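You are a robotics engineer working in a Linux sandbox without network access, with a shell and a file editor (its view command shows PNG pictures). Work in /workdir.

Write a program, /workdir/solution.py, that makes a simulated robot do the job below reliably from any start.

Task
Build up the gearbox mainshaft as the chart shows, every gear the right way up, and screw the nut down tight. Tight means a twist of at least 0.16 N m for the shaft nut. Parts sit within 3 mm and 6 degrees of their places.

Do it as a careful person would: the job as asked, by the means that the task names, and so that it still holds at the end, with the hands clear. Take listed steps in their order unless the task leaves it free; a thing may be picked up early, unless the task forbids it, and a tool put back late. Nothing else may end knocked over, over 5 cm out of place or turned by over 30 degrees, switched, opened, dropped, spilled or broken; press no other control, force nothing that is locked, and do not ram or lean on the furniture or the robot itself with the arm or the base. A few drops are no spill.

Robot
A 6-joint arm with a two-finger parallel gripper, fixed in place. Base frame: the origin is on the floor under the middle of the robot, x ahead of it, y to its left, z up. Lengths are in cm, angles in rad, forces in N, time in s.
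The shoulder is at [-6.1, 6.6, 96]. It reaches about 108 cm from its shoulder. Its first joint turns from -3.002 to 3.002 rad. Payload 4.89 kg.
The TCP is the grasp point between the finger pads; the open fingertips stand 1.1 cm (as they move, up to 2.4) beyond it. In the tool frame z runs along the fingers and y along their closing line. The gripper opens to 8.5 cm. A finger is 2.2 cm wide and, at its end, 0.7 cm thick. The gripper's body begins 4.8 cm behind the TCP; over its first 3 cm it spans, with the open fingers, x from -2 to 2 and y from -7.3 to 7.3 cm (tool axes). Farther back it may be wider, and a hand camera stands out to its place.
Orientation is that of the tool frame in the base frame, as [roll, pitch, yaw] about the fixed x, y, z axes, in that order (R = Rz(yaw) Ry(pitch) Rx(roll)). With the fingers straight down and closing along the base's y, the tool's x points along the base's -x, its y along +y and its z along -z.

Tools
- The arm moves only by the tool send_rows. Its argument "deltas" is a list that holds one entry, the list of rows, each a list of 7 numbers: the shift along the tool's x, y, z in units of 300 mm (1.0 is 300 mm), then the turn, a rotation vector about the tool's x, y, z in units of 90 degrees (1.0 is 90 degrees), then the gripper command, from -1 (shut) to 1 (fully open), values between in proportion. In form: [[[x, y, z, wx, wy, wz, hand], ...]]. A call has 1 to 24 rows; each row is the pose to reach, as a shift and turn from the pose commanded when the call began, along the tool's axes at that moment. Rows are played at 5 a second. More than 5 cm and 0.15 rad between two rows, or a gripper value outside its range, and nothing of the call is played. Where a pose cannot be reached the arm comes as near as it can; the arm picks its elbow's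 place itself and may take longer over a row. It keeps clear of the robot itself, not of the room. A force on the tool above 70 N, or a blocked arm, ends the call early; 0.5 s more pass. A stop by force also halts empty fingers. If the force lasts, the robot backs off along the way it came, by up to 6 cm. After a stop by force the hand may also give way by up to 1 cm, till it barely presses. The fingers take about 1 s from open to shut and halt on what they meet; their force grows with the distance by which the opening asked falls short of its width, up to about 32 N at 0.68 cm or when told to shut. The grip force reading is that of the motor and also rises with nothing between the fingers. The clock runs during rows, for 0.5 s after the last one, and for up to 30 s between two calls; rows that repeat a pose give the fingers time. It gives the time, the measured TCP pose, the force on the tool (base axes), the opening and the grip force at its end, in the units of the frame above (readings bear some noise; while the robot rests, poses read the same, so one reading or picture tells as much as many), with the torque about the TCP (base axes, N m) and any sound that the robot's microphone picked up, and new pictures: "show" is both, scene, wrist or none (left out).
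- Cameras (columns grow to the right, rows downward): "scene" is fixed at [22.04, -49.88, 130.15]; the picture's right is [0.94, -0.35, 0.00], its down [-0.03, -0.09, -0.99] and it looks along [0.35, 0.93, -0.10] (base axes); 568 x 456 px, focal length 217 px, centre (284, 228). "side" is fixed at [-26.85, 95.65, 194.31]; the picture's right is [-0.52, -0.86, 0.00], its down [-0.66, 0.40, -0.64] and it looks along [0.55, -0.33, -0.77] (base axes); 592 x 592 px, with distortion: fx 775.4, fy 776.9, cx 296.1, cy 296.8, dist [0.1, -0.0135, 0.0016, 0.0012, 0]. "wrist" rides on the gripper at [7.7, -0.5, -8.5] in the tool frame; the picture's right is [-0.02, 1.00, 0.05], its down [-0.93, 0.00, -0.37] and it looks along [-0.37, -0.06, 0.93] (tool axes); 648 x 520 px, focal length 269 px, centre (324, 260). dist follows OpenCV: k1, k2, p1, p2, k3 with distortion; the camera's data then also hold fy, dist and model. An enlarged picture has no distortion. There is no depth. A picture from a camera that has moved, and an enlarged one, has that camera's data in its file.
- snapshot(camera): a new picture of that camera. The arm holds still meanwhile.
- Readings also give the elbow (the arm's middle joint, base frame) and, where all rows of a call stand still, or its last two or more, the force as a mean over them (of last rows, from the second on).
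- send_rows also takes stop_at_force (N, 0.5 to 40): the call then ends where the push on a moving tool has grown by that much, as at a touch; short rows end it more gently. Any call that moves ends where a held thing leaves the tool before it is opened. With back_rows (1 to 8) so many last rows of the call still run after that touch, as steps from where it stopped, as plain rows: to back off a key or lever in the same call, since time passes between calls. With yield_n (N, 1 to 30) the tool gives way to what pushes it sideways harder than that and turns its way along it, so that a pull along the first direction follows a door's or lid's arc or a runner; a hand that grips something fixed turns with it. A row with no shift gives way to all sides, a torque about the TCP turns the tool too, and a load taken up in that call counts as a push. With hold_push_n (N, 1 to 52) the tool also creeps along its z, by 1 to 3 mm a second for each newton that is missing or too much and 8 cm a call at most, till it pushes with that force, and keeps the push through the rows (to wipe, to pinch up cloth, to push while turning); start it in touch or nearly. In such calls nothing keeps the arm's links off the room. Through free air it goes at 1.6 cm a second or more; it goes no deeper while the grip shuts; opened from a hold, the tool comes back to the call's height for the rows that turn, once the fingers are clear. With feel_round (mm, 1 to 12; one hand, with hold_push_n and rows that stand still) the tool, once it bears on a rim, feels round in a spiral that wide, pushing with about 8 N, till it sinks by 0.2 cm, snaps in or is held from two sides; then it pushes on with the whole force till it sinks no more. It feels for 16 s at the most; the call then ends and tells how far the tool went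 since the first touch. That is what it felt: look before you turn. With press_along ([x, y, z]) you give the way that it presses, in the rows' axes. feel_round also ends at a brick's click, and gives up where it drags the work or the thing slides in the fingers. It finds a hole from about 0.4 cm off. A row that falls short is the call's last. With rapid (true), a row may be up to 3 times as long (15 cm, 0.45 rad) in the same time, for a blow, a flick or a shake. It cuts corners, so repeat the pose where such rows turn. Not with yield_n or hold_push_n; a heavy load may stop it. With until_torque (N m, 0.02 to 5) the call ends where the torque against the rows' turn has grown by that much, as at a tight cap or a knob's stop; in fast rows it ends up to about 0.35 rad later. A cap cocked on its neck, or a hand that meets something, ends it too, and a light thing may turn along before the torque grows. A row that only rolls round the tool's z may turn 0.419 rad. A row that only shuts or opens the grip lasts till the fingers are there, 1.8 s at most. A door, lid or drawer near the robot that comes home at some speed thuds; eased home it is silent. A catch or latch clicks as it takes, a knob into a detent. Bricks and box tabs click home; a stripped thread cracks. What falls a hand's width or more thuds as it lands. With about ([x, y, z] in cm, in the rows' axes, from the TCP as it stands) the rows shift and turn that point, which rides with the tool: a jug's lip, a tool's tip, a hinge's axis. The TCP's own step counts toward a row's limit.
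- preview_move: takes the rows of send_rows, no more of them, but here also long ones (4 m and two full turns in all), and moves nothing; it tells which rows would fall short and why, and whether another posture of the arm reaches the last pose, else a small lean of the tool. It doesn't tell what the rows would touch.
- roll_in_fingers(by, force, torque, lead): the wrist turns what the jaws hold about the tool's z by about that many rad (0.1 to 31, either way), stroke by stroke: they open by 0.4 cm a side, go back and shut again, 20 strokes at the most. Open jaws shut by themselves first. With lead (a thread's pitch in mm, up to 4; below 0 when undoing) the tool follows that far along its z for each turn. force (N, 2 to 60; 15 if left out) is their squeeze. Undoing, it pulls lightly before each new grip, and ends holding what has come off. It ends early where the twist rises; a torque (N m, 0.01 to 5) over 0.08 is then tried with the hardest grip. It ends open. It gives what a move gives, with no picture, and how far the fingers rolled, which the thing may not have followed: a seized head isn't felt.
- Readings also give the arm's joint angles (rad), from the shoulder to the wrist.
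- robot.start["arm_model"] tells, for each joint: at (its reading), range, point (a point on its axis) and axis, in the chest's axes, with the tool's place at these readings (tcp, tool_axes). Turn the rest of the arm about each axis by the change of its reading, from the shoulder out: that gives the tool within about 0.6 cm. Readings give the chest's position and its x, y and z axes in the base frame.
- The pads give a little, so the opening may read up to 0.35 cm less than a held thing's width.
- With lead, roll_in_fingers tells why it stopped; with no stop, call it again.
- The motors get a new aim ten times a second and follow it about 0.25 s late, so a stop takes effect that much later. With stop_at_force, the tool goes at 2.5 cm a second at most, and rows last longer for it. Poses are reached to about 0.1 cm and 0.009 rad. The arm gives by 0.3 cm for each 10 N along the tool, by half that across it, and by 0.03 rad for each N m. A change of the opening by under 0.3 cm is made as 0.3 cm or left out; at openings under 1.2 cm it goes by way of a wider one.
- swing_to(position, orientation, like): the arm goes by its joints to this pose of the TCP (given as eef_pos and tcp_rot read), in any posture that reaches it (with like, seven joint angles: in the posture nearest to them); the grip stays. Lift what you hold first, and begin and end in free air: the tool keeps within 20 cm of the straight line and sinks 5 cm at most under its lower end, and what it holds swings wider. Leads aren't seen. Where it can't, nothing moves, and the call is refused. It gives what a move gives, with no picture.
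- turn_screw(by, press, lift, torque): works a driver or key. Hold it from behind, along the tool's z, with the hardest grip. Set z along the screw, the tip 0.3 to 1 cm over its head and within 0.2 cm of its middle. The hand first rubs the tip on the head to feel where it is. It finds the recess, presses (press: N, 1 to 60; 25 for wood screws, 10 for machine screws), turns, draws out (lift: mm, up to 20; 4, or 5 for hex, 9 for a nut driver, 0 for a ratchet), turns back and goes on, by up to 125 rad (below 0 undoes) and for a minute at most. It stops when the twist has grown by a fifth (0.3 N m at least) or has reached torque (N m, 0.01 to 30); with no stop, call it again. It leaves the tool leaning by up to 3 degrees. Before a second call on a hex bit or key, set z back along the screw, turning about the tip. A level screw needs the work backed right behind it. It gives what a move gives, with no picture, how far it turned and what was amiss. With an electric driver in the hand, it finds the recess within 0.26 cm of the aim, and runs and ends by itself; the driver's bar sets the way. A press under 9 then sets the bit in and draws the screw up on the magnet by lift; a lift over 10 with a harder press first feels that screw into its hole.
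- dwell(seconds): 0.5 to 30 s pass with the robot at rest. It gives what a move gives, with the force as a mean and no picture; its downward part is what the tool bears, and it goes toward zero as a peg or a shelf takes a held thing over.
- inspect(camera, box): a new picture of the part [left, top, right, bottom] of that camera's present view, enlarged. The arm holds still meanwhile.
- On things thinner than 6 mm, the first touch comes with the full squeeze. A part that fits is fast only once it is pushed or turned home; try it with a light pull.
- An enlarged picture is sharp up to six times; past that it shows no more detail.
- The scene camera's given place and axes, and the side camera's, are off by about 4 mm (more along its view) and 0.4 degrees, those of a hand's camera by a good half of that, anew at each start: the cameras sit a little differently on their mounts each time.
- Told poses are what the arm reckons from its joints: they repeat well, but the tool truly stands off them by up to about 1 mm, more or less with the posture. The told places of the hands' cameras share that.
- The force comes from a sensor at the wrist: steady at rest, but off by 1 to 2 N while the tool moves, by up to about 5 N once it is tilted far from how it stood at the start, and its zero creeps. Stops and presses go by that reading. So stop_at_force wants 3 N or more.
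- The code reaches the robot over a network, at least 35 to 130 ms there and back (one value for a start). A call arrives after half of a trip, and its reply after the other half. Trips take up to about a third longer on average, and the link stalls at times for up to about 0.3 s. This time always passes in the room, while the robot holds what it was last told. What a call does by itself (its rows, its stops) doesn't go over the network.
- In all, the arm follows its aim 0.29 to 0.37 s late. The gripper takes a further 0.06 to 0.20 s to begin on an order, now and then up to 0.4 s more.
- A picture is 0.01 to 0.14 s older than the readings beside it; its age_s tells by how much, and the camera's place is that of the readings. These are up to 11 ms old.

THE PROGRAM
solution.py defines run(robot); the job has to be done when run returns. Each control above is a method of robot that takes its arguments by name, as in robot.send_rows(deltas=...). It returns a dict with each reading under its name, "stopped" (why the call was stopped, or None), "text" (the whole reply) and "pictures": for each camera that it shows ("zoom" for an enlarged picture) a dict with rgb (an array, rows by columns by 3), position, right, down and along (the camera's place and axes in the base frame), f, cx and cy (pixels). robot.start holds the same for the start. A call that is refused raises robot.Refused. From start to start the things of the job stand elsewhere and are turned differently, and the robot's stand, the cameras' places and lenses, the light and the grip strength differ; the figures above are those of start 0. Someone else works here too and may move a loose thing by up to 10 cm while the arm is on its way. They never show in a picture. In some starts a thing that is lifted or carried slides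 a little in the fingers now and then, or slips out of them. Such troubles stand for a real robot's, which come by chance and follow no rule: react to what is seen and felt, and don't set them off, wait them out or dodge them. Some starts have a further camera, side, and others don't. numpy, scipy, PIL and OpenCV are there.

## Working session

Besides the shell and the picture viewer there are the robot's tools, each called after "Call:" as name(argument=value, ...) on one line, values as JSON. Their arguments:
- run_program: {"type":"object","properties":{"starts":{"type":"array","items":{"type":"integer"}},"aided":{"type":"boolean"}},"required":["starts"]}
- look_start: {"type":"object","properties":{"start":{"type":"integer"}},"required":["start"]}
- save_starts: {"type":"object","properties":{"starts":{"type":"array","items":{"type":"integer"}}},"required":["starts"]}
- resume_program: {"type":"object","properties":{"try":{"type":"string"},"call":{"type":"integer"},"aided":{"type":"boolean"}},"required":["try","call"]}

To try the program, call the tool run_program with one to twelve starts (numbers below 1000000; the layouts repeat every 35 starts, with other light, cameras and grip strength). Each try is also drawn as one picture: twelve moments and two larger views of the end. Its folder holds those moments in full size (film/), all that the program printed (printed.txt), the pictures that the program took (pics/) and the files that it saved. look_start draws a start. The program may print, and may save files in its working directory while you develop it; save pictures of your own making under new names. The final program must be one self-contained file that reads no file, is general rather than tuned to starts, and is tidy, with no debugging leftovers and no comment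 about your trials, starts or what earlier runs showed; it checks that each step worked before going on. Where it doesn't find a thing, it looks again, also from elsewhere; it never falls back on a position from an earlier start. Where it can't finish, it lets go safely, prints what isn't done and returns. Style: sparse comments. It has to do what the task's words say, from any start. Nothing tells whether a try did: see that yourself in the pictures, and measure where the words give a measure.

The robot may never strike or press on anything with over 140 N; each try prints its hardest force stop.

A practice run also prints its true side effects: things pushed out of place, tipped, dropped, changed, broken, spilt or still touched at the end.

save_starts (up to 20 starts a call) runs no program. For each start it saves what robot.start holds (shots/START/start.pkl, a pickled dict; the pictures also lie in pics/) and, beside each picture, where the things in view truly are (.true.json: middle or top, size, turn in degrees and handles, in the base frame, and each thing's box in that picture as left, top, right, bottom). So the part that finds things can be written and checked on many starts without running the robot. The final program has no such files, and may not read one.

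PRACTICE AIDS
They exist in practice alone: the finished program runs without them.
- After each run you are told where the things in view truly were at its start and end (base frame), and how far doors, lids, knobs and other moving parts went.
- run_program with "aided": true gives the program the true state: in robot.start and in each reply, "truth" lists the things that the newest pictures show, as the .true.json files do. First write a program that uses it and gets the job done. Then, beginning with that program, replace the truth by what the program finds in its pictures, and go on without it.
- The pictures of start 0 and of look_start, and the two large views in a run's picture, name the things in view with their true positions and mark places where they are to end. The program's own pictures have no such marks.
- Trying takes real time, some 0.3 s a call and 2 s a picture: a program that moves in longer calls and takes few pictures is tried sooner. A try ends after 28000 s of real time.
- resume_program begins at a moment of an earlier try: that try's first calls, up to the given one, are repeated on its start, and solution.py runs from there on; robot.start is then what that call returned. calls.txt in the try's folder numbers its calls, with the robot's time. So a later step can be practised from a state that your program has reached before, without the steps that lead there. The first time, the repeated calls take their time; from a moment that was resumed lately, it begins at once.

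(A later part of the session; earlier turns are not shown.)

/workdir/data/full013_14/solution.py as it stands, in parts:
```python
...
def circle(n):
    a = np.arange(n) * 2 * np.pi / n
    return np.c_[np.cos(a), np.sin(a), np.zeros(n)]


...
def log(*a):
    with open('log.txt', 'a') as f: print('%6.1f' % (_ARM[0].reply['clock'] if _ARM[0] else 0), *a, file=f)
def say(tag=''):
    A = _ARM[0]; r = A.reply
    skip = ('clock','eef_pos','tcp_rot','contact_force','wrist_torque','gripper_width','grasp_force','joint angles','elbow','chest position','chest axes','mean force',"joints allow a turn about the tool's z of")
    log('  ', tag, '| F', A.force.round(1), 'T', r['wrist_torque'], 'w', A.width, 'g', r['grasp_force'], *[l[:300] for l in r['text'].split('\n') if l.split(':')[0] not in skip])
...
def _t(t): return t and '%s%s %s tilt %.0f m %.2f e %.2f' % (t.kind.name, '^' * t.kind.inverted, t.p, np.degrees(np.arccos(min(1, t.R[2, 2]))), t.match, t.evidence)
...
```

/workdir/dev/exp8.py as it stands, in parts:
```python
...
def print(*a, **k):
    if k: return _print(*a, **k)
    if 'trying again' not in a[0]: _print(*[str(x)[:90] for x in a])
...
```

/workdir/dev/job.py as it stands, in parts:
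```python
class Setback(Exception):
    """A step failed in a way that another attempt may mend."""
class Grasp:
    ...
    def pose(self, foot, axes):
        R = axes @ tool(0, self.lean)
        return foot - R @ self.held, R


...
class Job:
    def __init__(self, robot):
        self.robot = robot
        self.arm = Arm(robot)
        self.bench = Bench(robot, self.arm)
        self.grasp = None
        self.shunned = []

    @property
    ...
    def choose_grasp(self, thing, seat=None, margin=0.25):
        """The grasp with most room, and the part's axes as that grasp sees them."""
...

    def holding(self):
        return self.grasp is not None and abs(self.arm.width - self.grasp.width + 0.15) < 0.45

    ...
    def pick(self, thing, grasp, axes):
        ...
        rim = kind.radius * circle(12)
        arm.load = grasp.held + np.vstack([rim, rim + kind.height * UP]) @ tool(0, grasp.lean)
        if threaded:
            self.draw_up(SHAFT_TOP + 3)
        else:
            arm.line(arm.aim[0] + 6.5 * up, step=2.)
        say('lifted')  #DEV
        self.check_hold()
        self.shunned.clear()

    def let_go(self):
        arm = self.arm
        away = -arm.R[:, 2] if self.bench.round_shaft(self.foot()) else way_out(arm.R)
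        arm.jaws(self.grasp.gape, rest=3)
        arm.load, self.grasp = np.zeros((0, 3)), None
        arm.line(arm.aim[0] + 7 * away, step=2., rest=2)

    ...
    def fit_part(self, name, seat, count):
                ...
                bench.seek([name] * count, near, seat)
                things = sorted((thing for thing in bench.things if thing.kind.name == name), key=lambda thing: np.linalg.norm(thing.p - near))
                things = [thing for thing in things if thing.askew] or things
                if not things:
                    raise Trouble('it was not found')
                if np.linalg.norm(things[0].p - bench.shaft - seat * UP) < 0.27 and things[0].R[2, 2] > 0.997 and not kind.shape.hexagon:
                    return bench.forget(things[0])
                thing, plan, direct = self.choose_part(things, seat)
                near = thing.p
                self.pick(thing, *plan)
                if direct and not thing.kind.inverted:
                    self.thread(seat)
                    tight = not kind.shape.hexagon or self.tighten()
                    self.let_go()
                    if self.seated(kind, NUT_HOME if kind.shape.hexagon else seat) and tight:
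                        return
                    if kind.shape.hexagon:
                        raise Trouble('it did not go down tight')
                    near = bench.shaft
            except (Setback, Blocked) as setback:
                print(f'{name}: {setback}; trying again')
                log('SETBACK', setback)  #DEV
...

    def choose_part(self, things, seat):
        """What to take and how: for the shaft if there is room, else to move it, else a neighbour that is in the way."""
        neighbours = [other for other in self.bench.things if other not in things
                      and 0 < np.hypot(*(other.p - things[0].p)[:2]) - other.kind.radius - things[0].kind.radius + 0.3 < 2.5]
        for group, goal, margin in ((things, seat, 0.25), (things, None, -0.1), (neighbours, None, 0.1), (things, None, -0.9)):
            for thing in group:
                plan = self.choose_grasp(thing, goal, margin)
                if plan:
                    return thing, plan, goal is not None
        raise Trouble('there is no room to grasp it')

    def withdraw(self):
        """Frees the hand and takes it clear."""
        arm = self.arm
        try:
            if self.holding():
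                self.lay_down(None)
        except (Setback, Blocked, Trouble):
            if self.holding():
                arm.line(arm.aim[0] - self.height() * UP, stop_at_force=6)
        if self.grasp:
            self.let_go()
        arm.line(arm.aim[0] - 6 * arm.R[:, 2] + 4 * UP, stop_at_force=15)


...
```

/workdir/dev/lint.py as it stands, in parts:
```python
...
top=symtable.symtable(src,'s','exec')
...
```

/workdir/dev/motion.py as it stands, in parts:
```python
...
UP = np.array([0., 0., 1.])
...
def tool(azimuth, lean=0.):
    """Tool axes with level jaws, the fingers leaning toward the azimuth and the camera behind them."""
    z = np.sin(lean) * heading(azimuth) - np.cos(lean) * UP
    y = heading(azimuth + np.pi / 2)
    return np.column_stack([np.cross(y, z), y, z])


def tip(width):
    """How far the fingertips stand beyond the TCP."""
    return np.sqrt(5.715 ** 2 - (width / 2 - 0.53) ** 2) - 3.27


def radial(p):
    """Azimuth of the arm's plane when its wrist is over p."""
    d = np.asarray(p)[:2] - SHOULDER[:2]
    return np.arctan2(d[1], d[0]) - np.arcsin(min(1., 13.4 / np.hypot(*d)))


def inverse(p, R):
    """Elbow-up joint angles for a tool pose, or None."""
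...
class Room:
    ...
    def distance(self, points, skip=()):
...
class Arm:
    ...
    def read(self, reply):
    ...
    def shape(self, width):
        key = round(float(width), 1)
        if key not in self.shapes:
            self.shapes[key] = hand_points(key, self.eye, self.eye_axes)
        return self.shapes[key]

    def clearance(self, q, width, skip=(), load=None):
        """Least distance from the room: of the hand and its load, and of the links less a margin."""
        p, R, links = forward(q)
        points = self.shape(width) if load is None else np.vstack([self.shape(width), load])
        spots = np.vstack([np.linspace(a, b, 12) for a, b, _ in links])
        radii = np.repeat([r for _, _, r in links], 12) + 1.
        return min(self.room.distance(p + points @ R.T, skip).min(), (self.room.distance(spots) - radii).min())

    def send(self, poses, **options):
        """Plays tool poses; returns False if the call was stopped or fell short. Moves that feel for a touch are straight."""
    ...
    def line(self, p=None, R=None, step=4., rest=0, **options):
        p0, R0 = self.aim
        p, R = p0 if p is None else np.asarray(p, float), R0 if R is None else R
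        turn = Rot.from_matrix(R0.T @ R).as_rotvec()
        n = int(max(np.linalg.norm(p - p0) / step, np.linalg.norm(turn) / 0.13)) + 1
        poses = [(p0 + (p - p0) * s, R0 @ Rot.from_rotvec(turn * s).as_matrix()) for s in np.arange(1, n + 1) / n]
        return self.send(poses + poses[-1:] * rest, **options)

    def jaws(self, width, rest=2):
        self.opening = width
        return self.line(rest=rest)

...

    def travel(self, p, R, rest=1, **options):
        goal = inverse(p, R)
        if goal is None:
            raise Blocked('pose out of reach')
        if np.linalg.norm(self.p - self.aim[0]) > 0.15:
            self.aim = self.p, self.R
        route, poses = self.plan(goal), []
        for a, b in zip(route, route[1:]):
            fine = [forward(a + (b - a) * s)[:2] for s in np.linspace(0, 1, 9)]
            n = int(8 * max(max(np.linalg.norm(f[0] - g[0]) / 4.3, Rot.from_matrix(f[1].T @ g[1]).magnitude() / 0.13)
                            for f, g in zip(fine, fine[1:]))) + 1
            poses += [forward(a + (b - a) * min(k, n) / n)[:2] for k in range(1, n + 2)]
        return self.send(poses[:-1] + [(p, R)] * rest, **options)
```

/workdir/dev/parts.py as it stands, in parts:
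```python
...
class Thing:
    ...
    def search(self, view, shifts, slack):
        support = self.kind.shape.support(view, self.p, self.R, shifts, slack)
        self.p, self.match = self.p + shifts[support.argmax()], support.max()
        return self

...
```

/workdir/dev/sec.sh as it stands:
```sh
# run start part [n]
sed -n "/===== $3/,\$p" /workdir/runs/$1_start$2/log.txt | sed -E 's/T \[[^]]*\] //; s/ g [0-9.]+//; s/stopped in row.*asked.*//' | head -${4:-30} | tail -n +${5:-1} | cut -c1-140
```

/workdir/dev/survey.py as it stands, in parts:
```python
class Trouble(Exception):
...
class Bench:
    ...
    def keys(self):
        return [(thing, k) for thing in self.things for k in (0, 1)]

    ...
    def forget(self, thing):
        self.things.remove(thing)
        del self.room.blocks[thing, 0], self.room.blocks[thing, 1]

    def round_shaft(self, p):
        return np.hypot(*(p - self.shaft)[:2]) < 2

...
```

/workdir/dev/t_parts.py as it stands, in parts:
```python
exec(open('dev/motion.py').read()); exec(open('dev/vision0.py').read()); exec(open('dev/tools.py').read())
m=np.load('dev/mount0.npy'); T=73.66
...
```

Call:
resume_program(try="015_start14", call=214)

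```text
start 14: the program ran to its end; ended at 414 s after 0 calls; force stops 0; side effects: none; picture: runs/016_start14/film.png
truly, at the start (base frame, cm): large bearing middle [78.8, 37.4, 74.5], turned 133.0 degrees; thrust washer middle [35.3, 74.8, 75.2], turned -57.0 degrees; gear bush middle [59.4, 22.4, 75.5], turned 39.0 degrees; first gear middle [55.5, 32.5, 75.5], turned -73.0 degrees; baulk ring middle [40.2, 29.5, 74.2], turned 75.0 degrees; synchro hub middle [32.0, 48.6, 74.7], turned -82.0 degrees; baulk ring middle [57.7, 52.7, 74.2], turned 32.0 degrees; gear bush middle [50.9, 57.3, 75.5], turned -120.0 degrees; second gear middle [40.5, 51.0, 75.5], turned 159.0 degrees; thrust washer middle [30.2, 71.5, 75.2], turned -59.0 degrees; third gear middle [36.1, 64.3, 74.9], turned -83.0 degrees; wide spacer middle [76.8, 22.2, 74.6], turned -110.0 degrees; fourth gear middle [35.2, 38.7, 74.9], turned -167.0 degrees; blue shim middle [20.9, 66.6, 75.2], turned -59.0 degrees; small bearing middle [70.6, 26.6, 74.4], turned -124.0 degrees; narrow spacer middle [56.3, 8.5, 74.3], turned 38.0 degrees
truly, at the end (base frame, cm): large bearing middle [51.3, 41.6, 78.9], turned 131.0 degrees; thrust washer middle [51.3, 41.6, 79.8], turned -58.0 degrees; gear bush middle [59.4, 22.4, 75.5], turned 39.0 degrees; first gear middle [53.0, 37.8, 79.1], turned -169.0 degrees; baulk ring middle [40.2, 29.5, 74.2], turned 75.0 degrees; synchro hub middle [32.0, 48.6, 74.7], turned -82.0 degrees; baulk ring middle [57.7, 52.7, 74.2], turned 32.0 degrees; gear bush middle [51.3, 41.6, 81.7], turned -83.0 degrees; second gear middle [40.5, 51.0, 75.5], turned 159.0 degrees; thrust washer middle [43.0, 62.0, 74.0], turned -63.0 degrees;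 third gear middle [36.1, 64.3, 74.9], turned -83.0 degrees; wide spacer middle [76.8, 22.2, 74.6], turned -110.0 degrees; fourth gear middle [35.2, 38.7, 74.9], turned -167.0 degrees; blue shim middle [20.9, 66.6, 75.2], turned -59.0 degrees; small bearing middle [70.6, 26.6, 74.4], turned -124.0 degrees; narrow spacer middle [56.3, 8.5, 74.3], turned 38.0 degrees
clock: 413.9
eef_pos: [52.68, 41.46, 86.35]
tcp_rot: [2.449, -1.157, -0.522]
contact_force: [-8.2, -14.9, 0.0]
mean force: [-15.96, -9.72, 22.23]
wrist_torque: [0.39, -0.18, 0.3]
gripper_width: 5.79
grasp_force: 4.2
joint angles: [0.831, 0.927, 0.0, 1.159, 1.096, 2.543, -0.77]
elbow: [28.39, 25.6, 121.51]
joints allow a turn about the tool's z of: [3.84, -2.269]
the forearm leant on something, up to 62 N
chest position: [-0.04, -0.0, 95.99]
chest axes: [[1.0, 0.0, 0.0008], [0.0, 1.0, 0.0], [-0.0008, 0.0, 1.0]]
hardest press of base, trunk or arm so far: 32 N
stops so far: 1
stopped in row 9: the arm was blocked (forearm on something outside); the commanded pose is now the measured one
```

```bash
cd /workdir && grep -H -A3 "left the tool" runs/00[5-9]_*/log.txt runs/01[0-2]_*/log.txt 2>/dev/null | grep -i "lost at\|left the" | sed -E 's/T \[[^]]*\] //; s/runs.//; s/.log.txt//; s/\| F.*stopped in/ /' | cut -c1-150 | head -50
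```

```text
012_start0: 189.1    LOST   row 9: the held thing left the tool; the commanded pose is now the measured one
012_start0- 192.6    lost at [ 54.19  54.35 104.27] now true [  0.61   8.15 -30.47] tilt 90
012_start0: 292.5    LOST   row 16: the held thing left the tool; the commanded pose is now the measured one
012_start0- 295.9    lost at [ 64.53  49.51 104.36] now true [ 11.47 -15.91 -29.86] tilt 15
012_start1: 619.6    LOST   row 7: the held thing left the tool; the commanded pose is now the measured one
012_start1- 623.0    lost at [ 70.95  20.67 104.5 ] now true [  0.25   4.03 -30.5 ] tilt 0
012_start6: 368.1    LOST   row 4: the held thing left the tool; the commanded pose is now the measured one
012_start6- 371.6    lost at [61.61 54.01 93.12] now true [ -2.91   3.29 -18.82] tilt 0
012_start7: 198.4    lifted   row 4: the held thing left the tool; the commanded pose is now the measured one
012_start7: 198.4    LOST   row 4: the held thing left the tool; the commanded pose is now the measured one
012_start7- 201.8    lost at [26.99 82.98 81.41] now true [-0.09  0.02 -6.41] tilt 0
012_start7: 461.5    LOST   row 5: the held thing left the tool; the commanded pose is now the measured one
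012_start7- 464.9    lost at [52.13 41.24 93.14] now true [ -5.23  10.96 -10.64] tilt 0
```

```bash
cd /workdir && python3 - <<'E'
s=open('dev/job.py').read()
a=s.index("    def choose_part(self"); b=s.index("    def withdraw(self)")
s=s[:a]+s[b:]
s=s.replace('''    def holding(self):
''','''    def choose_part(self, things, seat):
        """Which part to take and how: for the shaft if there is room, else just to move it."""
        for goal, thing in itertools.product((seat, None), things):
            plan = self.choose_grasp(thing, goal, 0.25 if goal else -0.1)
            if plan:
                return thing, plan, goal is not None
        return things[0], None, False

    def holding(self):
''')
s=s.replace('''    def let_go(self):
''','''    def shove(self, thing):
        """Draws a part that can't be grasped toward free room with the shut fingers: by its bore or, if it stands, by its top."""
        arm, room, kind = self.arm, self.bench.room, thing.kind
        points = thing.p + np.vstack([r * circle(24) + z * UP for r, z, _ in kind.shape.profile]) @ thing.R.T
        corner, skip, options = np.array([1.1, 0, tip(0)]), ('bench', (thing, 0), (thing, 1)), []
        for way in circle(12):
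            gain = room.distance(thing.middle + np.array([[1.5], [3], [5], [7]]) * way, skip)
            spot = (thing.p + max(kind.height - 0.8, 0.1) * thing.R[:, 2] if thing.R[2, 2] > 0.7
                    else points[points[:, 2].argmax()] - 1.6 * way - min(kind.radius, 2) * UP)
            for turn, lean in itertools.product(np.arange(-2, 2.1, 0.5), (0.35, 0.8)):
                R = tool(radial(spot) + turn, lean)
                qs = [inverse(spot + shift - R @ corner, R) for shift in (7 * UP, 3 * UP, 0 * UP, 2.5 * way, 5 * way)]
                if all(q is not None and arm.clearance(q, 0, ('bench', *self.bench.keys())) > 0.1 for q in qs):
                    free = min(arm.clearance(q, 0, skip) for q in qs[:3])
                    options.append((np.minimum(gain, kind.radius + 3).mean() + 2 * min(free, 1) + lean - 0.1 * abs(turn)
                                    - 2 * sum(max(way @ other, 0) for other in self.shoves), spot - R @ corner, R, way))
        if not options:
            raise Trouble('there is no room to get at it')
        _, p, R, way = max(options, key=lambda option: option[0])
        log('  SHOVE', _t(thing), 'way', way, 'tool', R[:, 2])  #DEV
        self.shoves.append(way)
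        self.shunned.clear()
        arm.jaws(0)
        if not arm.travel(p + 7 * UP, R):
            raise Setback('the arm was stopped')
        self.bench.forget(thing)
        arm.line(p, step=0.3, stop_at_force=5)
        say('  hooked %s' % (arm.p - p))  #DEV
        arm.line(arm.aim[0] + 5 * way, step=0.4, stop_at_force=20)
        say('  shoved %s' % (arm.p - p))  #DEV
        arm.line(arm.aim[0] + 7 * UP, step=2.)

    def let_go(self):
''')
s=s.replace("        self.shunned = []\n","        self.shunned, self.shoves = [], []\n")
s=s.replace('''        self.shunned.clear()
        for _ in range(12):''','''        self.shunned, self.shoves = [], []
        for _ in range(18):''')
s=s.replace('''                near = thing.p
                self.pick(thing, *plan)
''','''                near = thing.p
                if not plan or (len(self.shunned) > 2 and not bench.round_shaft(near)):
                    self.shove(thing)
                    continue
                self.pick(thing, *plan)
''')
open('dev/job.py','w').write(s)
s=open('dev/motion.py').read()
s=s.replace('''        route, poses = self.plan(goal), []
''','''        route, poses = self.plan(goal), [self.aim]
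''')
s=s.replace('''        return self.send(poses[:-1] + [(p, R)] * rest, **options)
''','''        if self.send(poses[1:-1] + [(p, R)] * rest):
            return True
        say('TRAVEL STOPPED')  #DEV
        reached = np.argmin([np.linalg.norm(pose[0] - self.p) for pose in poses])
        self.line(*poses[max(reached - 2, 0)], step=2.)
        return False
''')
s=s.replace('''    def travel(self, p, R, rest=1, **options):
''','''    def travel(self, p, R, rest=1):
        """Goes round what the room holds; where it is stopped, it backs off and returns False."""
''')
open('dev/motion.py','w').write(s)
E
grep -n "travel(" dev/job.py dev/survey.py | cut -c1-150; sh build.sh exp8.py; python3 dev/lint.py solution.py | grep -v "unused local"; cat dev/t_loc.py
```

```text
dev/job.py:121:        arrived = self.arm.travel(*self.grasp.pose(foot, axes))
dev/job.py:134:        if not arm.travel(*grasp.pose(thing.p + rise * up, axes), rest=4):
dev/job.py:188:        if not arm.travel(p + 7 * UP, R):
dev/survey.py:54:                    arm.travel(p, R, rest=2)
dev/survey.py:65:                self.arm.travel(eye - R @ self.arm.eye, R, rest=2)
dev/survey.py:97:                if not arm.travel(p, R, rest=4):
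unused globals set()
unused attrs set()
for f in ('motion','vision0','parts','tools'): exec(open(f'/workdir/dev/{f}.py').read())
from multiprocessing import Pool
cv2.setNumThreads(1)
E=stored('013*'); C=[]
for i,e in enumerate(E[:-2]):
    if e['tag']=='scan' and E[i+1]['tag']==E[i+2]['tag']=='close': C.append(E[i:i+3])
def work(k):
    s,a,b=C[k]; n,centre,T,known,S=s['data']; c=a['data'][1]
    tt=min((t for t in a['data'][2]+T if t['name']==n),key=lambda t:np.linalg.norm(t['centre']-c),default={'tilt':-1})['tilt']
    vs=[EV(a),EV(b)]; t0=time.time()
    for v in vs: v.shaft=S
    spot=np.r_[c[:2]+[.4,-.3],S[2]]
    t=locate(vs,n,spot,2)[0]; dt=time.time()-t0
    f=lambda t:'m %.2f e %5.2f t %2.0f%s'%(t.match,t.evidence,np.degrees(np.arccos(min(1,t.R[2,2]))),' ^'[t.kind.inverted])
    other=[m for m in KINDS if m!=n][(k*7)%15]; o=locate(vs,other,spot,2)[0]
    return '%2d %-14s t%3d | %s %s %.0fs| %s %s'%(k,n,tt,f(t),t.middle-c,dt,f(o),other),[overlay(v,t.kind.shape,t.p,t.R) for v in vs]
if __name__=='__main__':
    ims=[]
    for r,im in Pool(2).map(work,[int(a) for a in sys.argv[1:]] or range(len(C))): print(r); ims+=im
    if sys.argv[1:]: montage(ims,'/tmp/m.png',4,.6)
```

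Call:
run_program(starts=[3,14,16,21,22,23,24,25], aided=true)

```text
start 3: the program ran to its end; ended at 1386 s after 574 calls; force stops 0; side effects: ms first on the floor; picture: runs/017_start3/film.png
truly, at the start (base frame, cm): large bearing middle [13.5, 69.4, 74.4], turned -44.0 degrees; thrust washer middle [5.3, 82.7, 75.1], turned -47.0 degrees; gear bush middle [56.2, 46.1, 75.4], turned 117.0 degrees; first gear middle [25.3, 61.4, 75.4], turned 178.0 degrees; baulk ring middle [35.2, 78.3, 74.1], turned -147.0 degrees; synchro hub middle [47.9, 31.2, 74.6], turned -18.0 degrees; baulk ring middle [52.2, 38.4, 74.1], turned 75.0 degrees; gear bush middle [28.6, 88.7, 75.4], turned -152.0 degrees; second gear middle [44.0, 50.3, 75.4], turned 177.0 degrees; thrust washer middle [11.7, 88.5, 75.1], turned -50.0 degrees; third gear middle [21.9, 75.3, 74.8], turned -23.0 degrees; wide spacer middle [62.5, 57.2, 74.5], turned -4.0 degrees; fourth gear middle [50.6, 57.7, 74.8], turned -30.0 degrees; blue shim middle [18.8, 94.3, 75.1], turned -66.0 degrees; small bearing middle [34.7, 42.4, 74.3], turned 51.0 degrees; narrow spacer middle [55.0, 21.0, 74.2], turned 1.0 degrees
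truly, at the end (base frame, cm): large bearing middle [38.0, 63.1, 78.8], turned 97.0 degrees; thrust washer middle [5.3, 82.7, 75.1], turned -47.0 degrees; gear bush middle [38.0, 63.1, 81.6], turned -97.0 degrees; baulk ring middle [35.2, 78.3, 74.1], turned -147.0 degrees; synchro hub middle [47.9, 31.2, 74.6], turned -18.0 degrees; baulk ring middle [52.2, 38.4, 74.1], turned 75.0 degrees; gear bush middle [28.6, 88.7, 75.4], turned -152.0 degrees; second gear middle [44.0, 50.3, 75.4], turned 177.0 degrees; thrust washer middle [37.9, 63.1, 79.7], turned -41.0 degrees; third gear middle [21.9, 75.3, 74.8], turned -23.0 degrees; wide spacer middle [62.5, 57.2, 74.5], turned -4.0 degrees; fourth gear middle [50.6, 57.8, 74.8], turned -30.0 degrees; blue shim middle [18.8, 94.3, 75.1], turned -66.0 degrees; small bearing middle [34.7, 42.4, 74.3], turned 51.0 degrees; narrow spacer middle [55.0, 21.0, 74.2], turned 1.0 degrees; fifth gear middle [31.3, 50.4, 74.8], turned -158.0 degrees
Stopped at the first gear: there is no room to get at it. Not done: first gear, baulk ring
cpu 430

start 14: the program ran to its end; ended at 3856 s after 1782 calls; force stops 0; side effects: ms synchro was dropped, not set down; ms bearing big was dropped, not set down; ms bush1 was dropped, not set down; ms first was dropped, not set down; ms fifth was dropped, not set down; ms second was dropped, not set down; picture: runs/017_start14/film.png
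truly, at the start (base frame, cm): large bearing middle [78.8, 37.4, 74.5], turned 133.0 degrees; thrust washer middle [35.3, 74.8, 75.2], turned -57.0 degrees; gear bush middle [59.4, 22.4, 75.5], turned 39.0 degrees; first gear middle [55.5, 32.5, 75.5], turned -73.0 degrees; baulk ring middle [40.2, 29.5, 74.2], turned 75.0 degrees; synchro hub middle [32.0, 48.6, 74.7], turned -82.0 degrees; baulk ring middle [57.7, 52.7, 74.2], turned 32.0 degrees; gear bush middle [50.9, 57.3, 75.5], turned -120.0 degrees; second gear middle [40.5, 51.0, 75.5], turned 159.0 degrees; thrust washer middle [30.2, 71.5, 75.2], turned -59.0 degrees; third gear middle [36.1, 64.3, 74.9], turned -83.0 degrees; wide spacer middle [76.8, 22.2, 74.6], turned -110.0 degrees; fourth gear middle [35.2, 38.7, 74.9], turned -167.0 degrees; blue shim middle [20.9, 66.6, 75.2], turned -59.0 degrees; small bearing middle [70.6, 26.6, 74.4], turned -124.0 degrees; narrow spacer middle [56.3, 8.5, 74.3], turned 38.0 degrees
truly, at the end (base frame, cm): 
Stopped at the fifth gear: there is no room to get at it. Not done: fifth gear, lock washe
cpu 723

start 16: the program ran to its end; ended at 2561 s after 1087 calls; force stops 0; side effects: none; picture: runs/017_start16/film.png
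truly, at the start (base frame, cm): large bearing middle [63.4, -58.1, 75.6], turned -27.0 degrees; thrust washer middle [86.7, -19.8, 76.3], turned -135.0 degrees; gear bush middle [84.0, -8.6, 76.6], turned 145.0 degrees; first gear middle [64.3, -32.1, 76.6], turned -122.0 degrees; baulk ring middle [72.5, -45.0, 75.3], turned -139.0 degrees; synchro hub middle [41.2, -51.1, 75.8], turned 17.0 degrees; baulk ring middle [96.9, -15.6, 75.3], turned -161.0 degrees; gear bush middle [44.5, -45.3, 76.6], turned -158.0 degrees; second gear middle [51.9, -57.2, 76.6], turned -139.0 degrees; thrust washer middle [79.4, -14.3, 76.3], turned -125.0 degrees; third gear middle [63.1, -75.0, 76.0], turned -133.0 degrees; wide spacer middle [48.1, -34.3, 75.7], turned 164.0 degrees; fourth gear middle [53.9, -37.0, 76.0], turned 154.0 degrees; blue shim middle [34.4, -68.6, 76.3], turned -121.0 degrees; small bearing middle [37.7, -61.3, 75.5], turned 143.0 degrees; narrow spacer middle [30.4, -62.2, 75.4], turned -73.0 degrees
truly, at the end (base frame, cm): large bearing middle [59.4, -44.9, 80.0], turned -102.0 degrees; gear bush middle [90.3, -19.2, 76.6], turned -119.0 degrees; first gear middle [59.4, -44.9, 82.8], turned -59.0 degrees; baulk ring middle [59.4, -44.9, 86.1], turned -110.0 degrees; synchro hub middle [59.4, -44.9, 85.1], turned 34.0 degrees; second gear middle [51.9, -57.2, 76.6], turned -139.0 degrees; thrust washer middle [79.4, -14.3, 76.3], turned -125.0 degrees; third gear middle [63.1, -75.0, 76.0], turned -133.0 degrees; wide spacer middle [48.1, -34.3, 75.7], turned 164.0 degrees; fourth gear middle [53.9, -37.0, 76.0], turned 154.0 degrees; blue shim middle [34.4, -68.6, 76.3], turned -121.0 degrees; small bearing middle [37.7, -61.3, 75.5], turned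 143.0 degrees; narrow spacer middle [30.4, -62.2, 75.4], turned -73.0 degrees; fifth gear middle [73.2, -15.8, 76.0], turned -16.0 degrees; lock washer middle [73.5, -9.2, 76.3], turned -134.0 degrees; shaft nut middle [62.5, -68.2, 75.5], turned -112.0 degrees
Stopped at the gear bush: there is no room to get at it. Not done: gear bush, second gear,
cpu 655

start 21: the program ran to its end; ended at 1312 s after 676 calls; force stops 0; side effects: ms second was dropped, not set down; ms first was dropped, not set down; ms synchro was dropped, not set down; ms bearing small was dropped, not set down; picture: runs/017_start21/film.png
truly, at the start (base frame, cm): large bearing middle [57.1, 62.8, 75.2], turned -56.0 degrees; thrust washer middle [23.7, 69.0, 75.9], turned -44.0 degrees; gear bush middle [74.9, 53.6, 76.2], turned -124.0 degrees; first gear middle [62.6, 42.5, 76.2], turned -36.0 degrees; baulk ring middle [88.9, 15.1, 74.9], turned -90.0 degrees; synchro hub middle [35.2, 72.7, 75.4], turned 8.0 degrees; baulk ring middle [69.6, 18.4, 74.9], turned -156.0 degrees; gear bush middle [80.8, 35.4, 76.2], turned -8.0 degrees; second gear middle [70.0, 28.8, 76.2], turned 179.0 degrees; thrust washer middle [28.5, 75.0, 75.9], turned -47.0 degrees; third gear middle [43.8, 55.4, 75.6], turned -170.0 degrees; wide spacer middle [83.2, 50.9, 75.3], turned 55.0 degrees; fourth gear middle [35.8, 49.9, 75.6], turned 92.0 degrees; blue shim middle [33.4, 79.5, 75.9], turned -44.0 degrees; small bearing middle [47.2, 37.3, 75.1], turned 19.0 degrees; narrow spacer middle [54.4, 31.5, 75.0], turned 50.0 degrees
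truly, at the end (base frame, cm): large bearing middle [56.3, 50.8, 79.6], turned -1.0 degrees; first gear middle [56.3, 50.8, 82.4], turned -87.0 degrees; synchro hub middle [56.3, 50.8, 84.7], turned 30.0 degrees; second gear middle [56.3, 50.7, 87.0], turned 3.0 degrees; third gear middle [56.3, 50.8, 90.2], turned -143.0 degrees; fourth gear middle [56.3, 50.8, 94.0], turned 59.0 degrees; small bearing middle [56.3, 50.8, 96.1], turned 14.0 degrees; narrow spacer middle [59.0, 46.4, 75.8], turned 8.0 degrees; fifth gear middle [27.5, 62.8, 75.6], turned 142.0 degrees; lock washer middle [79.2, 24.8, 75.9], turned -44.0 degrees; shaft nut middle [26.2, 85.1, 75.1], turned -72.0 degrees
Stopped at the narrow spacer: there is no room to get at it. Not done: narrow spacer, fift
cpu 167

start 22: the program ran to its end; ended at 2295 s after 1027 calls; force stops 0; side effects: ms third was dropped, not set down; ms bearing big was dropped, not set down; ms bush1 was dropped, not set down; ms fourth was dropped, not set down; picture: runs/017_start22/film.png
truly, at the start (base frame, cm): large bearing middle [42.4, 55.7, 75.2], turned -143.0 degrees; thrust washer middle [42.7, 75.1, 75.9], turned -78.0 degrees; gear bush middle [84.9, 27.1, 76.2], turned 92.0 degrees; first gear middle [59.8, 52.6, 76.2], turned -49.0 degrees; baulk ring middle [41.9, 82.4, 74.9], turned -109.0 degrees; synchro hub middle [46.0, 63.9, 75.4], turned -151.0 degrees; baulk ring middle [68.9, -5.0, 74.9], turned -159.0 degrees; gear bush middle [50.7, 87.1, 76.2], turned -27.0 degrees; second gear middle [61.5, 28.4, 76.2], turned -63.0 degrees; thrust washer middle [51.6, 77.2, 75.9], turned -80.0 degrees; third gear middle [74.6, 17.0, 75.6], turned -59.0 degrees; wide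 spacer middle [69.0, 27.0, 75.3], turned 117.0 degrees; fourth gear middle [56.2, 16.0, 75.6], turned -161.0 degrees; blue shim middle [57.8, 78.4, 75.9], turned -78.0 degrees; small bearing middle [44.5, 40.8, 75.1], turned -141.0 degrees; narrow spacer middle [63.5, 71.1, 75.0], turned 173.0 degrees
truly, at the end (base frame, cm): large bearing middle [61.2, 41.8, 79.6], turned -177.0 degrees; first gear middle [61.2, 41.8, 82.4], turned -42.0 degrees; synchro hub middle [61.2, 41.8, 84.7], turned -173.0 degrees; second gear middle [61.2, 41.8, 87.0], turned -79.0 degrees; third gear middle [61.2, 41.8, 90.2], turned -30.0 degrees; fourth gear middle [61.2, 41.7, 94.0], turned -125.0 degrees; blue shim middle [57.8, 78.4, 75.9], turned -78.0 degrees; small bearing middle [44.5, 40.8, 75.1], turned -141.0 degrees; narrow spacer middle [63.5, 71.1, 75.0], turned 173.0 degrees; fifth gear middle [53.7, 25.3, 75.6], turned -131.0 degrees; lock washer middle [66.2, 7.5, 75.9], turned -78.0 degrees; shaft nut middle [50.8, 9.9, 75.2], turned -126.0 degrees
Stopped at the fourth gear: it was not found. Not done: fourth gear, blue shim, small bear
cpu 461

start 23: the program ran to its end; ended at 526 s after 248 calls; force stops 0; side effects: none; picture: runs/017_start23/film.png
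truly, at the start (base frame, cm): large bearing middle [35.4, 43.5, 74.3], turned -51.0 degrees; thrust washer middle [8.7, 76.0, 75.0], turned -53.0 degrees; gear bush middle [44.1, 43.2, 75.3], turned -177.0 degrees; first gear middle [35.7, 69.2, 75.3], turned -41.0 degrees; baulk ring middle [30.2, 48.6, 74.0], turned -47.0 degrees; synchro hub middle [25.6, 59.1, 74.5], turned 54.0 degrees; baulk ring middle [12.0, 88.8, 74.0], turned 15.0 degrees; gear bush middle [47.5, 58.4, 75.3], turned -131.0 degrees; second gear middle [44.1, 23.0, 75.3], turned -109.0 degrees; thrust washer middle [21.4, 86.2, 75.0], turned -54.0 degrees; third gear middle [60.9, 55.8, 74.7], turned -25.0 degrees; wide spacer middle [36.2, 36.2, 74.4], turned 44.0 degrees; fourth gear middle [13.3, 63.6, 74.7], turned 109.0 degrees; blue shim middle [13.9, 79.2, 75.0], turned -49.0 degrees; small bearing middle [24.8, 74.2, 74.2], turned -62.0 degrees; narrow spacer middle [28.4, 79.7, 74.1], turned 118.0 degrees
truly, at the end (base frame, cm): large bearing middle [39.6, 53.7, 78.7], turned 149.0 degrees; thrust washer middle [8.7, 76.0, 75.0], turned -53.0 degrees; gear bush middle [44.1, 43.2, 75.3], turned -177.0 degrees; first gear middle [35.7, 69.2, 75.3], turned -41.0 degrees; baulk ring middle [29.8, 49.4, 74.0], turned -46.0 degrees; synchro hub middle [25.6, 59.1, 74.5], turned 54.0 degrees; baulk ring middle [12.0, 88.8, 74.0], turned 15.0 degrees; gear bush middle [58.0, 63.2, 75.3], turned -143.0 degrees; second gear middle [44.1, 23.0, 75.3], turned -109.0 degrees; thrust washer middle [39.7, 53.7, 79.6], turned 7.0 degrees; third gear middle [60.9, 55.8, 74.7], turned -25.0 degrees; wide spacer middle [36.2, 36.2, 74.4], turned 44.0 degrees; fourth gear middle [13.3,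 63.6, 74.7], turned 109.0 degrees; blue shim middle [13.9, 79.2, 75.0], turned -49.0 degrees; small bearing middle [24.8, 74.2, 74.2], turned -62.0 degrees; narrow spacer middle [28.4, 79.7, 74.1], turned 118.0 degrees
Stopped at the gear bush: there is no room to get at it. Not done: gear bush, first gear, 
cpu 97

start 24: the program ran to its end; ended at 2089 s after 968 calls; force stops 0; side effects: ms bush1 on the floor; ms bearing big was dropped, not set down; ms bush1 was dropped, not set down; ms synchro was dropped, not set down; ms first was dropped, not set down; picture: runs/017_start24/film.png
truly, at the start (base frame, cm): large bearing middle [15.9, 57.8, 75.4], turned 111.0 degrees; thrust washer middle [-2.5, 76.4, 76.1], turned -45.0 degrees; gear bush middle [3.4, 72.9, 76.4], turned 124.0 degrees; first gear middle [24.8, 72.9, 76.4], turned 72.0 degrees; baulk ring middle [48.1, 19.0, 75.1], turned -33.0 degrees; synchro hub middle [11.3, 64.0, 75.6], turned 28.0 degrees; baulk ring middle [30.2, 41.1, 75.1], turned -124.0 degrees; gear bush middle [1.8, 97.7, 76.4], turned -38.0 degrees; second gear middle [47.1, 51.4, 76.4], turned -103.0 degrees; thrust washer middle [2.8, 81.0, 76.1], turned -46.0 degrees; third gear middle [55.2, 41.7, 75.8], turned 63.0 degrees; wide spacer middle [21.3, 42.4, 75.5], turned -32.0 degrees; fourth gear middle [58.8, 59.5, 75.8], turned 155.0 degrees; blue shim middle [8.4, 87.3, 76.1], turned -45.0 degrees; small bearing middle [15.9, 78.3, 75.3], turned -77.0 degrees; narrow spacer middle [43.5, 33.4, 75.2], turned -46.0 degrees
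truly, at the end (base frame, cm): large bearing middle [31.1, 58.3, 79.8], turned 46.0 degrees; thrust washer middle [-2.5, 76.4, 76.1], turned -45.0 degrees; first gear middle [31.1, 58.3, 82.6], turned 60.0 degrees; baulk ring middle [31.1, 58.3, 86.0], turned 112.0 degrees; synchro hub middle [31.0, 58.3, 84.9], turned 15.0 degrees; gear bush middle [21.1, -38.2, 2.4], turned -97.0 degrees; second gear middle [47.1, 51.4, 76.4], turned -103.0 degrees; third gear middle [55.2, 41.7, 75.8], turned 63.0 degrees; wide spacer middle [21.3, 42.4, 75.5], turned -32.0 degrees; fourth gear middle [58.8, 59.5, 75.8], turned 155.0 degrees; blue shim middle [8.4, 87.3, 76.1], turned -45.0 degrees; small bearing middle [15.9, 78.3, 75.3], turned -75.0 degrees; narrow spacer middle [43.5, 33.4, 75.2], turned -46.0 degrees; fifth gear middle [37.6, 47.2, 75.8], turned 150.0 degrees; lock washer middle [53.7, 32.2, 76.1], turned -45.0 degrees; shaft nut middle [42.1, 62.4, 75.4], turned -66.0 degrees
Stopped at the gear bush: it was not found. Not done: gear bush, second gear, thrust washe
cpu 474

start 25: the program ran to its end; ended at 2613 s after 1234 calls; force stops 0; side effects: ms bush0 was dropped, not set down; ms fourth was dropped, not set down; ms bush1 was dropped, not set down; ms bearing big was dropped, not set down; ms bearing small was dropped, not set down; picture: runs/017_start25/film.png
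truly, at the start (base frame, cm): large bearing middle [64.1, -4.9, 75.4], turned -8.0 degrees; thrust washer middle [48.1, 73.7, 76.1], turned -81.0 degrees; gear bush middle [81.2, 41.7, 76.4], turned -164.0 degrees; first gear middle [55.5, 57.3, 76.4], turned -100.0 degrees; baulk ring middle [44.8, 65.1, 75.1], turned -141.0 degrees; synchro hub middle [68.4, 16.2, 75.6], turned 9.0 degrees; baulk ring middle [53.1, 41.9, 75.1], turned -7.0 degrees; gear bush middle [51.2, 49.9, 76.4], turned 27.0 degrees; second gear middle [63.8, 26.1, 76.4], turned 22.0 degrees; thrust washer middle [54.5, 75.8, 76.1], turned -81.0 degrees; third gear middle [73.9, 26.4, 75.8], turned -155.0 degrees; wide spacer middle [59.9, 9.0, 75.5], turned 39.0 degrees; fourth gear middle [82.6, 25.4, 75.8], turned -90.0 degrees; blue shim middle [62.5, 77.4, 76.1], turned -77.0 degrees; small bearing middle [68.5, 74.7, 75.3], turned 15.0 degrees; narrow spacer middle [70.3, 59.6, 75.2], turned 173.0 degrees
truly, at the end (base frame, cm): large bearing middle [66.4, 40.8, 79.8], turned 2.0 degrees; first gear middle [66.4, 40.9, 82.6], turned -115.0 degrees; synchro hub middle [66.4, 40.8, 84.9], turned -30.0 degrees; second gear middle [66.4, 40.8, 87.2], turned 19.0 degrees; third gear middle [66.4, 40.8, 90.4], turned -150.0 degrees; wide spacer middle [66.4, 40.8, 92.3], turned -78.0 degrees; fourth gear middle [66.4, 40.8, 94.2], turned 96.0 degrees; small bearing middle [66.4, 40.9, 96.3], turned 33.0 degrees; narrow spacer middle [66.4, 40.8, 97.4], turned 130.0 degrees; fifth gear middle [56.2, 83.0, 75.8], turned 160.0 degrees; lock washer middle [71.8, 6.7, 76.1], turned -77.0 degrees; shaft nut middle [51.1, 30.5, 75.4], turned -26.0 degrees; chart middle [86.1, 70.1, 88.0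], turned -72.0 degrees
Stopped at the narrow spacer: there is no room to get at it. Not done: narrow spacer, fift
cpu 462
```

```bash
cd /workdir && cat > dev/drops.py <<'E'
import sys,re,glob
for f in sorted(glob.glob(f'/workdir/runs/{sys.argv[1]}_*/log.txt')):
    parts=[]
    for l in open(f):
        m=re.match(r'\s*([\d.]+) ===== (.*)',l)
        if m and (not parts or parts[-1][0]!=m[2]): parts.append([m[2],float(m[1]),0,''])
        if not parts or not re.match(r'\s*[\d.]+ ',l): continue
        P=parts[-1]; P[2]=float(l.split()[0])
        for k,c in (('INJECT carry','D'),('INJECT sink','d'),('left the tool','!'),('size_up','s'),('SHOVE','V'),('lay down at.*True','F'),('lay down at.*False','L'),('AGAIN','A'),('stirred','~'),('SEATED','.'),('not where','m'),('met some','h'),('was stopped','X'),('no free way','B'),('out of reach','O'),('sticks','K'),('catches','C'),('too far','T'),('Traceback','#'),('staging','g'),('not in the fingers','l'),('rolled','r')):
            if re.search(k,l): P[3]+=c
        m=re.search(r'lost at.*tilt (\d+)',l)
        if m: P[3]+='(%s)'%m[1]
    out=[]
    for n,a,b,e in parts:
        e=re.sub(r's{2,}',lambda m:'s%d'%len(m[0]),re.sub(r'!+','!',e)).replace('Dl','D').replace('dl','d').replace('!l','!')
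        if e not in('.','r.','rr.') and not re.fullmatch(r'[Dd]\((0|180)\)s\.?',e): out.append('%s %s'%(''.join(w[:3] for w in n.split()[:-1])+n.split()[-1],e))
    print(f.split('/')[-2][9:],'[%d parts %d drops]'%(len(parts),sum(len(re.findall('[Dd]|!+',p[3])) for p in parts)),' | '.join(out))
E
python3 dev/drops.py 017
```

```text
14 [17 parts 21 drops] larbea4.4 D(0)s!(0)s. | geabus6.2 !(0)sd(0)s78~~~A~~~A~~~AKLs5 | firgea6.2 l(0)sD(0)s18FsFs!(180)sFsFsFsFsF!(180)s!(180)sFsFsF!(0)s. | synhub9.3 D(169)sgLs!(180)s. | baurin10.8 D(5)s4gLs. | geabus10.8 D(0)s2. | secgea10.8 D(0)s17Fs3. | thrwas14.2 g!(180)sgLs. | blushi20.6 D(0)sgLs. | smabea21.0 D(0)sl(0)s. | fifgea23.2 D(0)s8#
16 [8 parts 6 drops] larbea4.4 D(0)sgLs. | thrwas5.8 D(15)s15. | firgea6.2 D(0)s17Vs19FsFsFsFsFsFs50l(90)s12CLs. | baurin10.8 gLs. | geabus10.8 D(0)s13#
21 [16 parts 11 drops] larbea4.4 !(0)s. | synhub9.3 msD(180)s. | secgea10.8 D(179)sFs4. | fougea18.4 !(0)s. | narspa22.2 D(180)s#
22 [13 parts 8 drops] thrwas5.8 d(16)s3gOgOgLs. | baurin8.75 !(0)s. | secgea10.8 ~. | thrwas14.2 D(15)s14. | fougea18.4 d(0)s99#
23 [3 parts 3 drops] thrwas5.8 d(14)s3ms3. | geabus6.2 D(0)s14#
24 [8 parts 8 drops] thrwas5.8 D(22)s16. | geabus6.2 D(0)s13. | baurin8.75 D(180)s.s | baurin10.8 D(5)s13. | geabus10.8 D(0)s18Os46OOs32#
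25 [16 parts 11 drops] larbea4.4 d(0)sms | geabus6.2 D(0)s18gLs. | thrwas14.2 d(2)sgLs. | widspa16.8 D(90)s15. | blushi20.6 D(0)s15gl(0)sVsgLs. | smabea21.0 D(0)s2. | narspa22.2 d(0)s68#
3 [4 parts 3 drops] larbea4.4 D(14)s. | geabus6.2 D(0)s15. | firgea6.2 D(0)s68#
```

```bash
cd /workdir && sh dev/sec.sh 017 23 'gear bush' 32 | grep -v "  down\|  shut\|  lifted" | cut -c1-120; sh dev/sec.sh 017 21 'narrow' 16 | tail -7| cut -c1-120
```

```text
 341.2 ===== gear bush 6.2
 341.2   grasp lean 42 low 0.90 turn 126 free 0.56 world 42 roll 0 direct
 351.3   look [ 0.05 -0.02  0.05] m 0.90 true [0.06 0.02 0.03] tilt 0
 358.8 INJECT carry 12 23
 367.5    TRAVEL STOPPED | F [ 0.2 -0.5  0.1] w 2.39
 368.7    LOST | F [ 0.  -0.6  0.2] w 2.39
 368.7 SETBACK it is not in the fingers
 372.6    lost at [ 41.47  55.09 103.52] now true [  6.03   3.31 -29.92] tilt 0
 372.6 ===== gear bush 6.2
 385.2 size_up [26.82 58.   73.53] gear bush [25.18 59.79 75.01] tilt 94 m 0.24 e -0.35
 394.7 size_up [35.55 52.01 73.53] gear bush [37.44 48.35 73.42] tilt 59 m 0.30 e -0.07
 404.3 size_up [37.14 49.97 73.53] gear bush [35.71 48.27 75.82] tilt 80 m 0.32 e -0.08
 413.7 size_up [39.64 53.71 79.73] gear bush [40.14 54.17 81.79] tilt 100 m 0.33 e -0.05
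 423.3 size_up [39.64 53.71 83.13] gear bush [38.01 51.39 86.41] tilt 69 m 0.19 e -0.49
 432.7 size_up [39.64 53.71 87.73] gear bush [39.93 51.6  88.75] tilt 88 m 0.13 e -0.55
 442.1 size_up [39.64 53.71 95.03] gear bush [36.23 53.02 96.8 ] tilt 75 m 0.07 e -0.52
 451.6 size_up [ 39.64  53.71 100.53] gear bush [ 36.5   54.83 100.77] tilt 85 m 0.21 e -0.38
 466.9 size_up [30.48 48.81 73.53] gear bush [30.23 48.26 77.04] tilt 67 m 0.23 e -0.33
 476.7 size_up [39.68 56.46 73.53] gear bush [39.59 57.2  74.68] tilt 69 m 0.06 e -0.22
 485.8 size_up [42.59 48.76 73.53] gear bush [40.76 49.61 73.29] tilt 57 m 0.15 e -0.21
 500.7 size_up [60.62 55.44 73.53] gear bush [62.17 55.31 72.61] tilt 30 m 0.25 e -0.34
 510.1 size_up [54.29 72.09 73.53] gear bush [51.57 72.23 76.92] tilt 76 m 0.31 e -0.09
 519.3 size_up [57.89 63.48 73.53] gear bush [56.92 64.64 75.22] tilt 90 m 0.60 e 0.78
 519.3 note gear bush [56.92 64.64 75.22] tilt 90 m 0.60 e 0.78
 519.3 Traceback (most recent call last):
  File "solution.py", line 1447, in run
    job.fit_part(name, seat, sum(name == other for other, _ in steps))
    ~~~~~~~~~~~~^^^^^^^^^^^^^^^^^^^^^^^^^^^^^^^^^^^^^^^^^^^^^^^^^^^^^^
  File "solution.py", line 1503, in fit_part
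1283.3 SETBACK it is not in the fingers
1287.4    lost at [ 57.7   44.3  105.62] now true [  1.3    2.1  -30.32] tilt 180
1287.4 ===== narrow spacer 22.2
1297.7 size_up [59.03 46.71 74.42] narrow spacer [58.98 46.41 75.25] tilt 1 m 0.64 e 0.94
1297.7 note narrow spacer [58.98 46.41 75.25] tilt 1 m 0.64 e 0.94
1297.7 Traceback (most recent call last):
  File "solution.py", line 1447, in run
```

```bash
cd /workdir && cat dev/tools.py | head -70; cat > dev/last.py <<'E'
import sys,glob,cv2,numpy as np
ims=[]
for a in sys.argv[2:]:
    s,*ks=a.split(':')
    F=sorted(glob.glob(f'/workdir/runs/{sys.argv[1]}_start{s}/pics/*.png'),key=lambda f:int(f.split('/')[-1].split('_')[0]))
    for k in ks or (-2,-1): ims.append(cv2.resize(cv2.imread(F[int(k)]),(432,347),interpolation=cv2.INTER_AREA))
n=min(4,len(ims))
while len(ims)%n: ims.append(0*ims[0])
cv2.imwrite('/tmp/m.png',np.vstack([np.hstack(ims[i:i+n]) for i in range(0,len(ims),n)]))
E
python3 dev/last.py 017 23 21 16 14 25 3
```

```text
import pickle, glob, json, sys, time, re
np.set_printoptions(suppress=True,precision=2,linewidth=200)
def pic(path):
    path=path.replace('.png','').replace('.json','')
    c=json.load(open(path+'.json')); c['rgb']=cv2.imread(path+'.png')[...,::-1].copy(); return c
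def V(path,mount=np.zeros(6)):
    v=View(pic(path),mount); v.name=path.split('/')[-1][:-4]; return v
def canvas(v): return np.uint8(np.clip(v.rgb-20,0,255))[...,::-1].copy()
def dots(im,px,col=(255,0,255),r=1):
    for u in px:
        if np.all(np.abs(u)<3000): cv2.circle(im,(int((u[0]-.5)*16),int((u[1]-.5)*16)),int(r*16),col,-1,cv2.LINE_AA,4)
    return im
def overlay(v,shape,p,R=np.eye(3),im=None,col=(255,0,255)):
    im=canvas(v) if im is None else im
    cv2.putText(im,getattr(v,'name',''),(3,14),0,.5,(0,255,255),1)
    return dots(im,shape.seen(v,p,R)[1],col)
def montage(ims,out,cols=3,scale=1.0):
    ims=[cv2.resize(i,None,fx=scale,fy=scale,interpolation=cv2.INTER_AREA) for i in ims]
    h=max(i.shape[0] for i in ims);w=max(i.shape[1] for i in ims)
    M=np.zeros((h*((len(ims)+cols-1)//cols),w*cols,3),np.uint8)
    for k,i in enumerate(ims): M[k//cols*h:k//cols*h+i.shape[0],k%cols*w:k%cols*w+i.shape[1]]=i
    cv2.imwrite(out,M)
def truth(s):
    T={}
    for c in ('side','wrist','scene'):
        for t in (lambda j: j['things'] if isinstance(j,dict) else j)(json.load(open(f'/workdir/shots/{s%35}/pics/000_{c}.true.json'))): T[(t['name'],tuple(t['centre']))]=t
    return list(T.values())
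def profile_step(shape,cases,reach):
    """cases: (view,p,R). per-vertex (dr,dz,strength) and per-limb dr"""
    D={}
    for v,p,R in cases:
        pts,px,n,w,idx=shape.seen(v,p,R,144)
        if not len(pts): continue
        W=p+pts@R.T; sc=v.scale(W)
        o,st=v.nearest_edges(px,n,np.maximum(reach*sc,1.5))
        rad=pts*[1,1,0]; rad/=np.linalg.norm(rad,axis=1,keepdims=True)
        gr=((v.project(W+.01*rad@R.T)-px)*n).sum(1)/.01; gz=((v.project(W+.01*R[:,2])-px)*n).sum(1)/.01
        for k in set(idx): D.setdefault(k,[]).append(np.c_[gr,gz,o,st][idx==k])
    out={}
    for k,rows in D.items():
        M=np.vstack(rows); J=M[:,:2] if k>=0 else M[:,:1]; x=np.zeros(J.shape[1])
        for _ in range(8):
            r=M[:,2]-J@x; w=M[:,3]/(1+r**2/2)**2
            x=np.linalg.solve((J.T*w)@J+100*np.eye(len(x)),(J.T*w)@M[:,2])
        out[k]=(x,w.mean(),len(M))
    return out
def kept(run):
    """entries of keep.pkl joined with their pictures"""
    import os
    if not os.path.exists(run+'/keep.pkl'): return []
    cams=[(f,json.load(open(f))) for f in sorted(glob.glob(run+'/pics/*_zoom.json'),key=lambda f:int(f.split('/')[-1].split('_')[0]))]
    out=[]; k=0
    with open(run+'/keep.pkl','rb') as f:
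        while True:
            try: tag,cam,mount,p,R,w,clock,data=pickle.load(f)
            except EOFError: break
            j=next((j for j in range(k,len(cams)) if np.allclose(cams[j][1]['position'],cam['position'],atol=.011) and abs(cams[j][1]['cx']-cam['cx'])<.6 and abs(cams[j][1]['cy']-cam['cy'])<.6),None)
            if j is None: continue
            k=j+1; out.append(dict(tag=tag,cam=cam,mount=mount,p=p,R=R,w=w,clock=clock,data=data,file=cams[j][0][:-5]+'.png',run=run.split('/')[-1]))
    return out
def store(run):
    import shutil,os
    E=kept(run); d='/workdir/data/'+run.split('/')[-1]; os.makedirs(d,exist_ok=True)
    for e in E: e['file']=shutil.copy(e['file'],d)
    pickle.dump(E,open(d+'/index.pkl','wb')); shutil.copy(run+'/log.txt',d); return len(E)
def stored(pattern='*',tag=None):
    return [e for f in sorted(glob.glob(f'/workdir/data/{pattern}/index.pkl')) for e in pickle.load(open(f,'rb')) if tag in (None,e['tag'])]
def EV(e):
    v=View(dict(e['cam'],rgb=cv2.imread(e['file'])[...,::-1].copy()),e['mount']); v.name='%s %.0f'%(e['run'],e['clock']); return v
```

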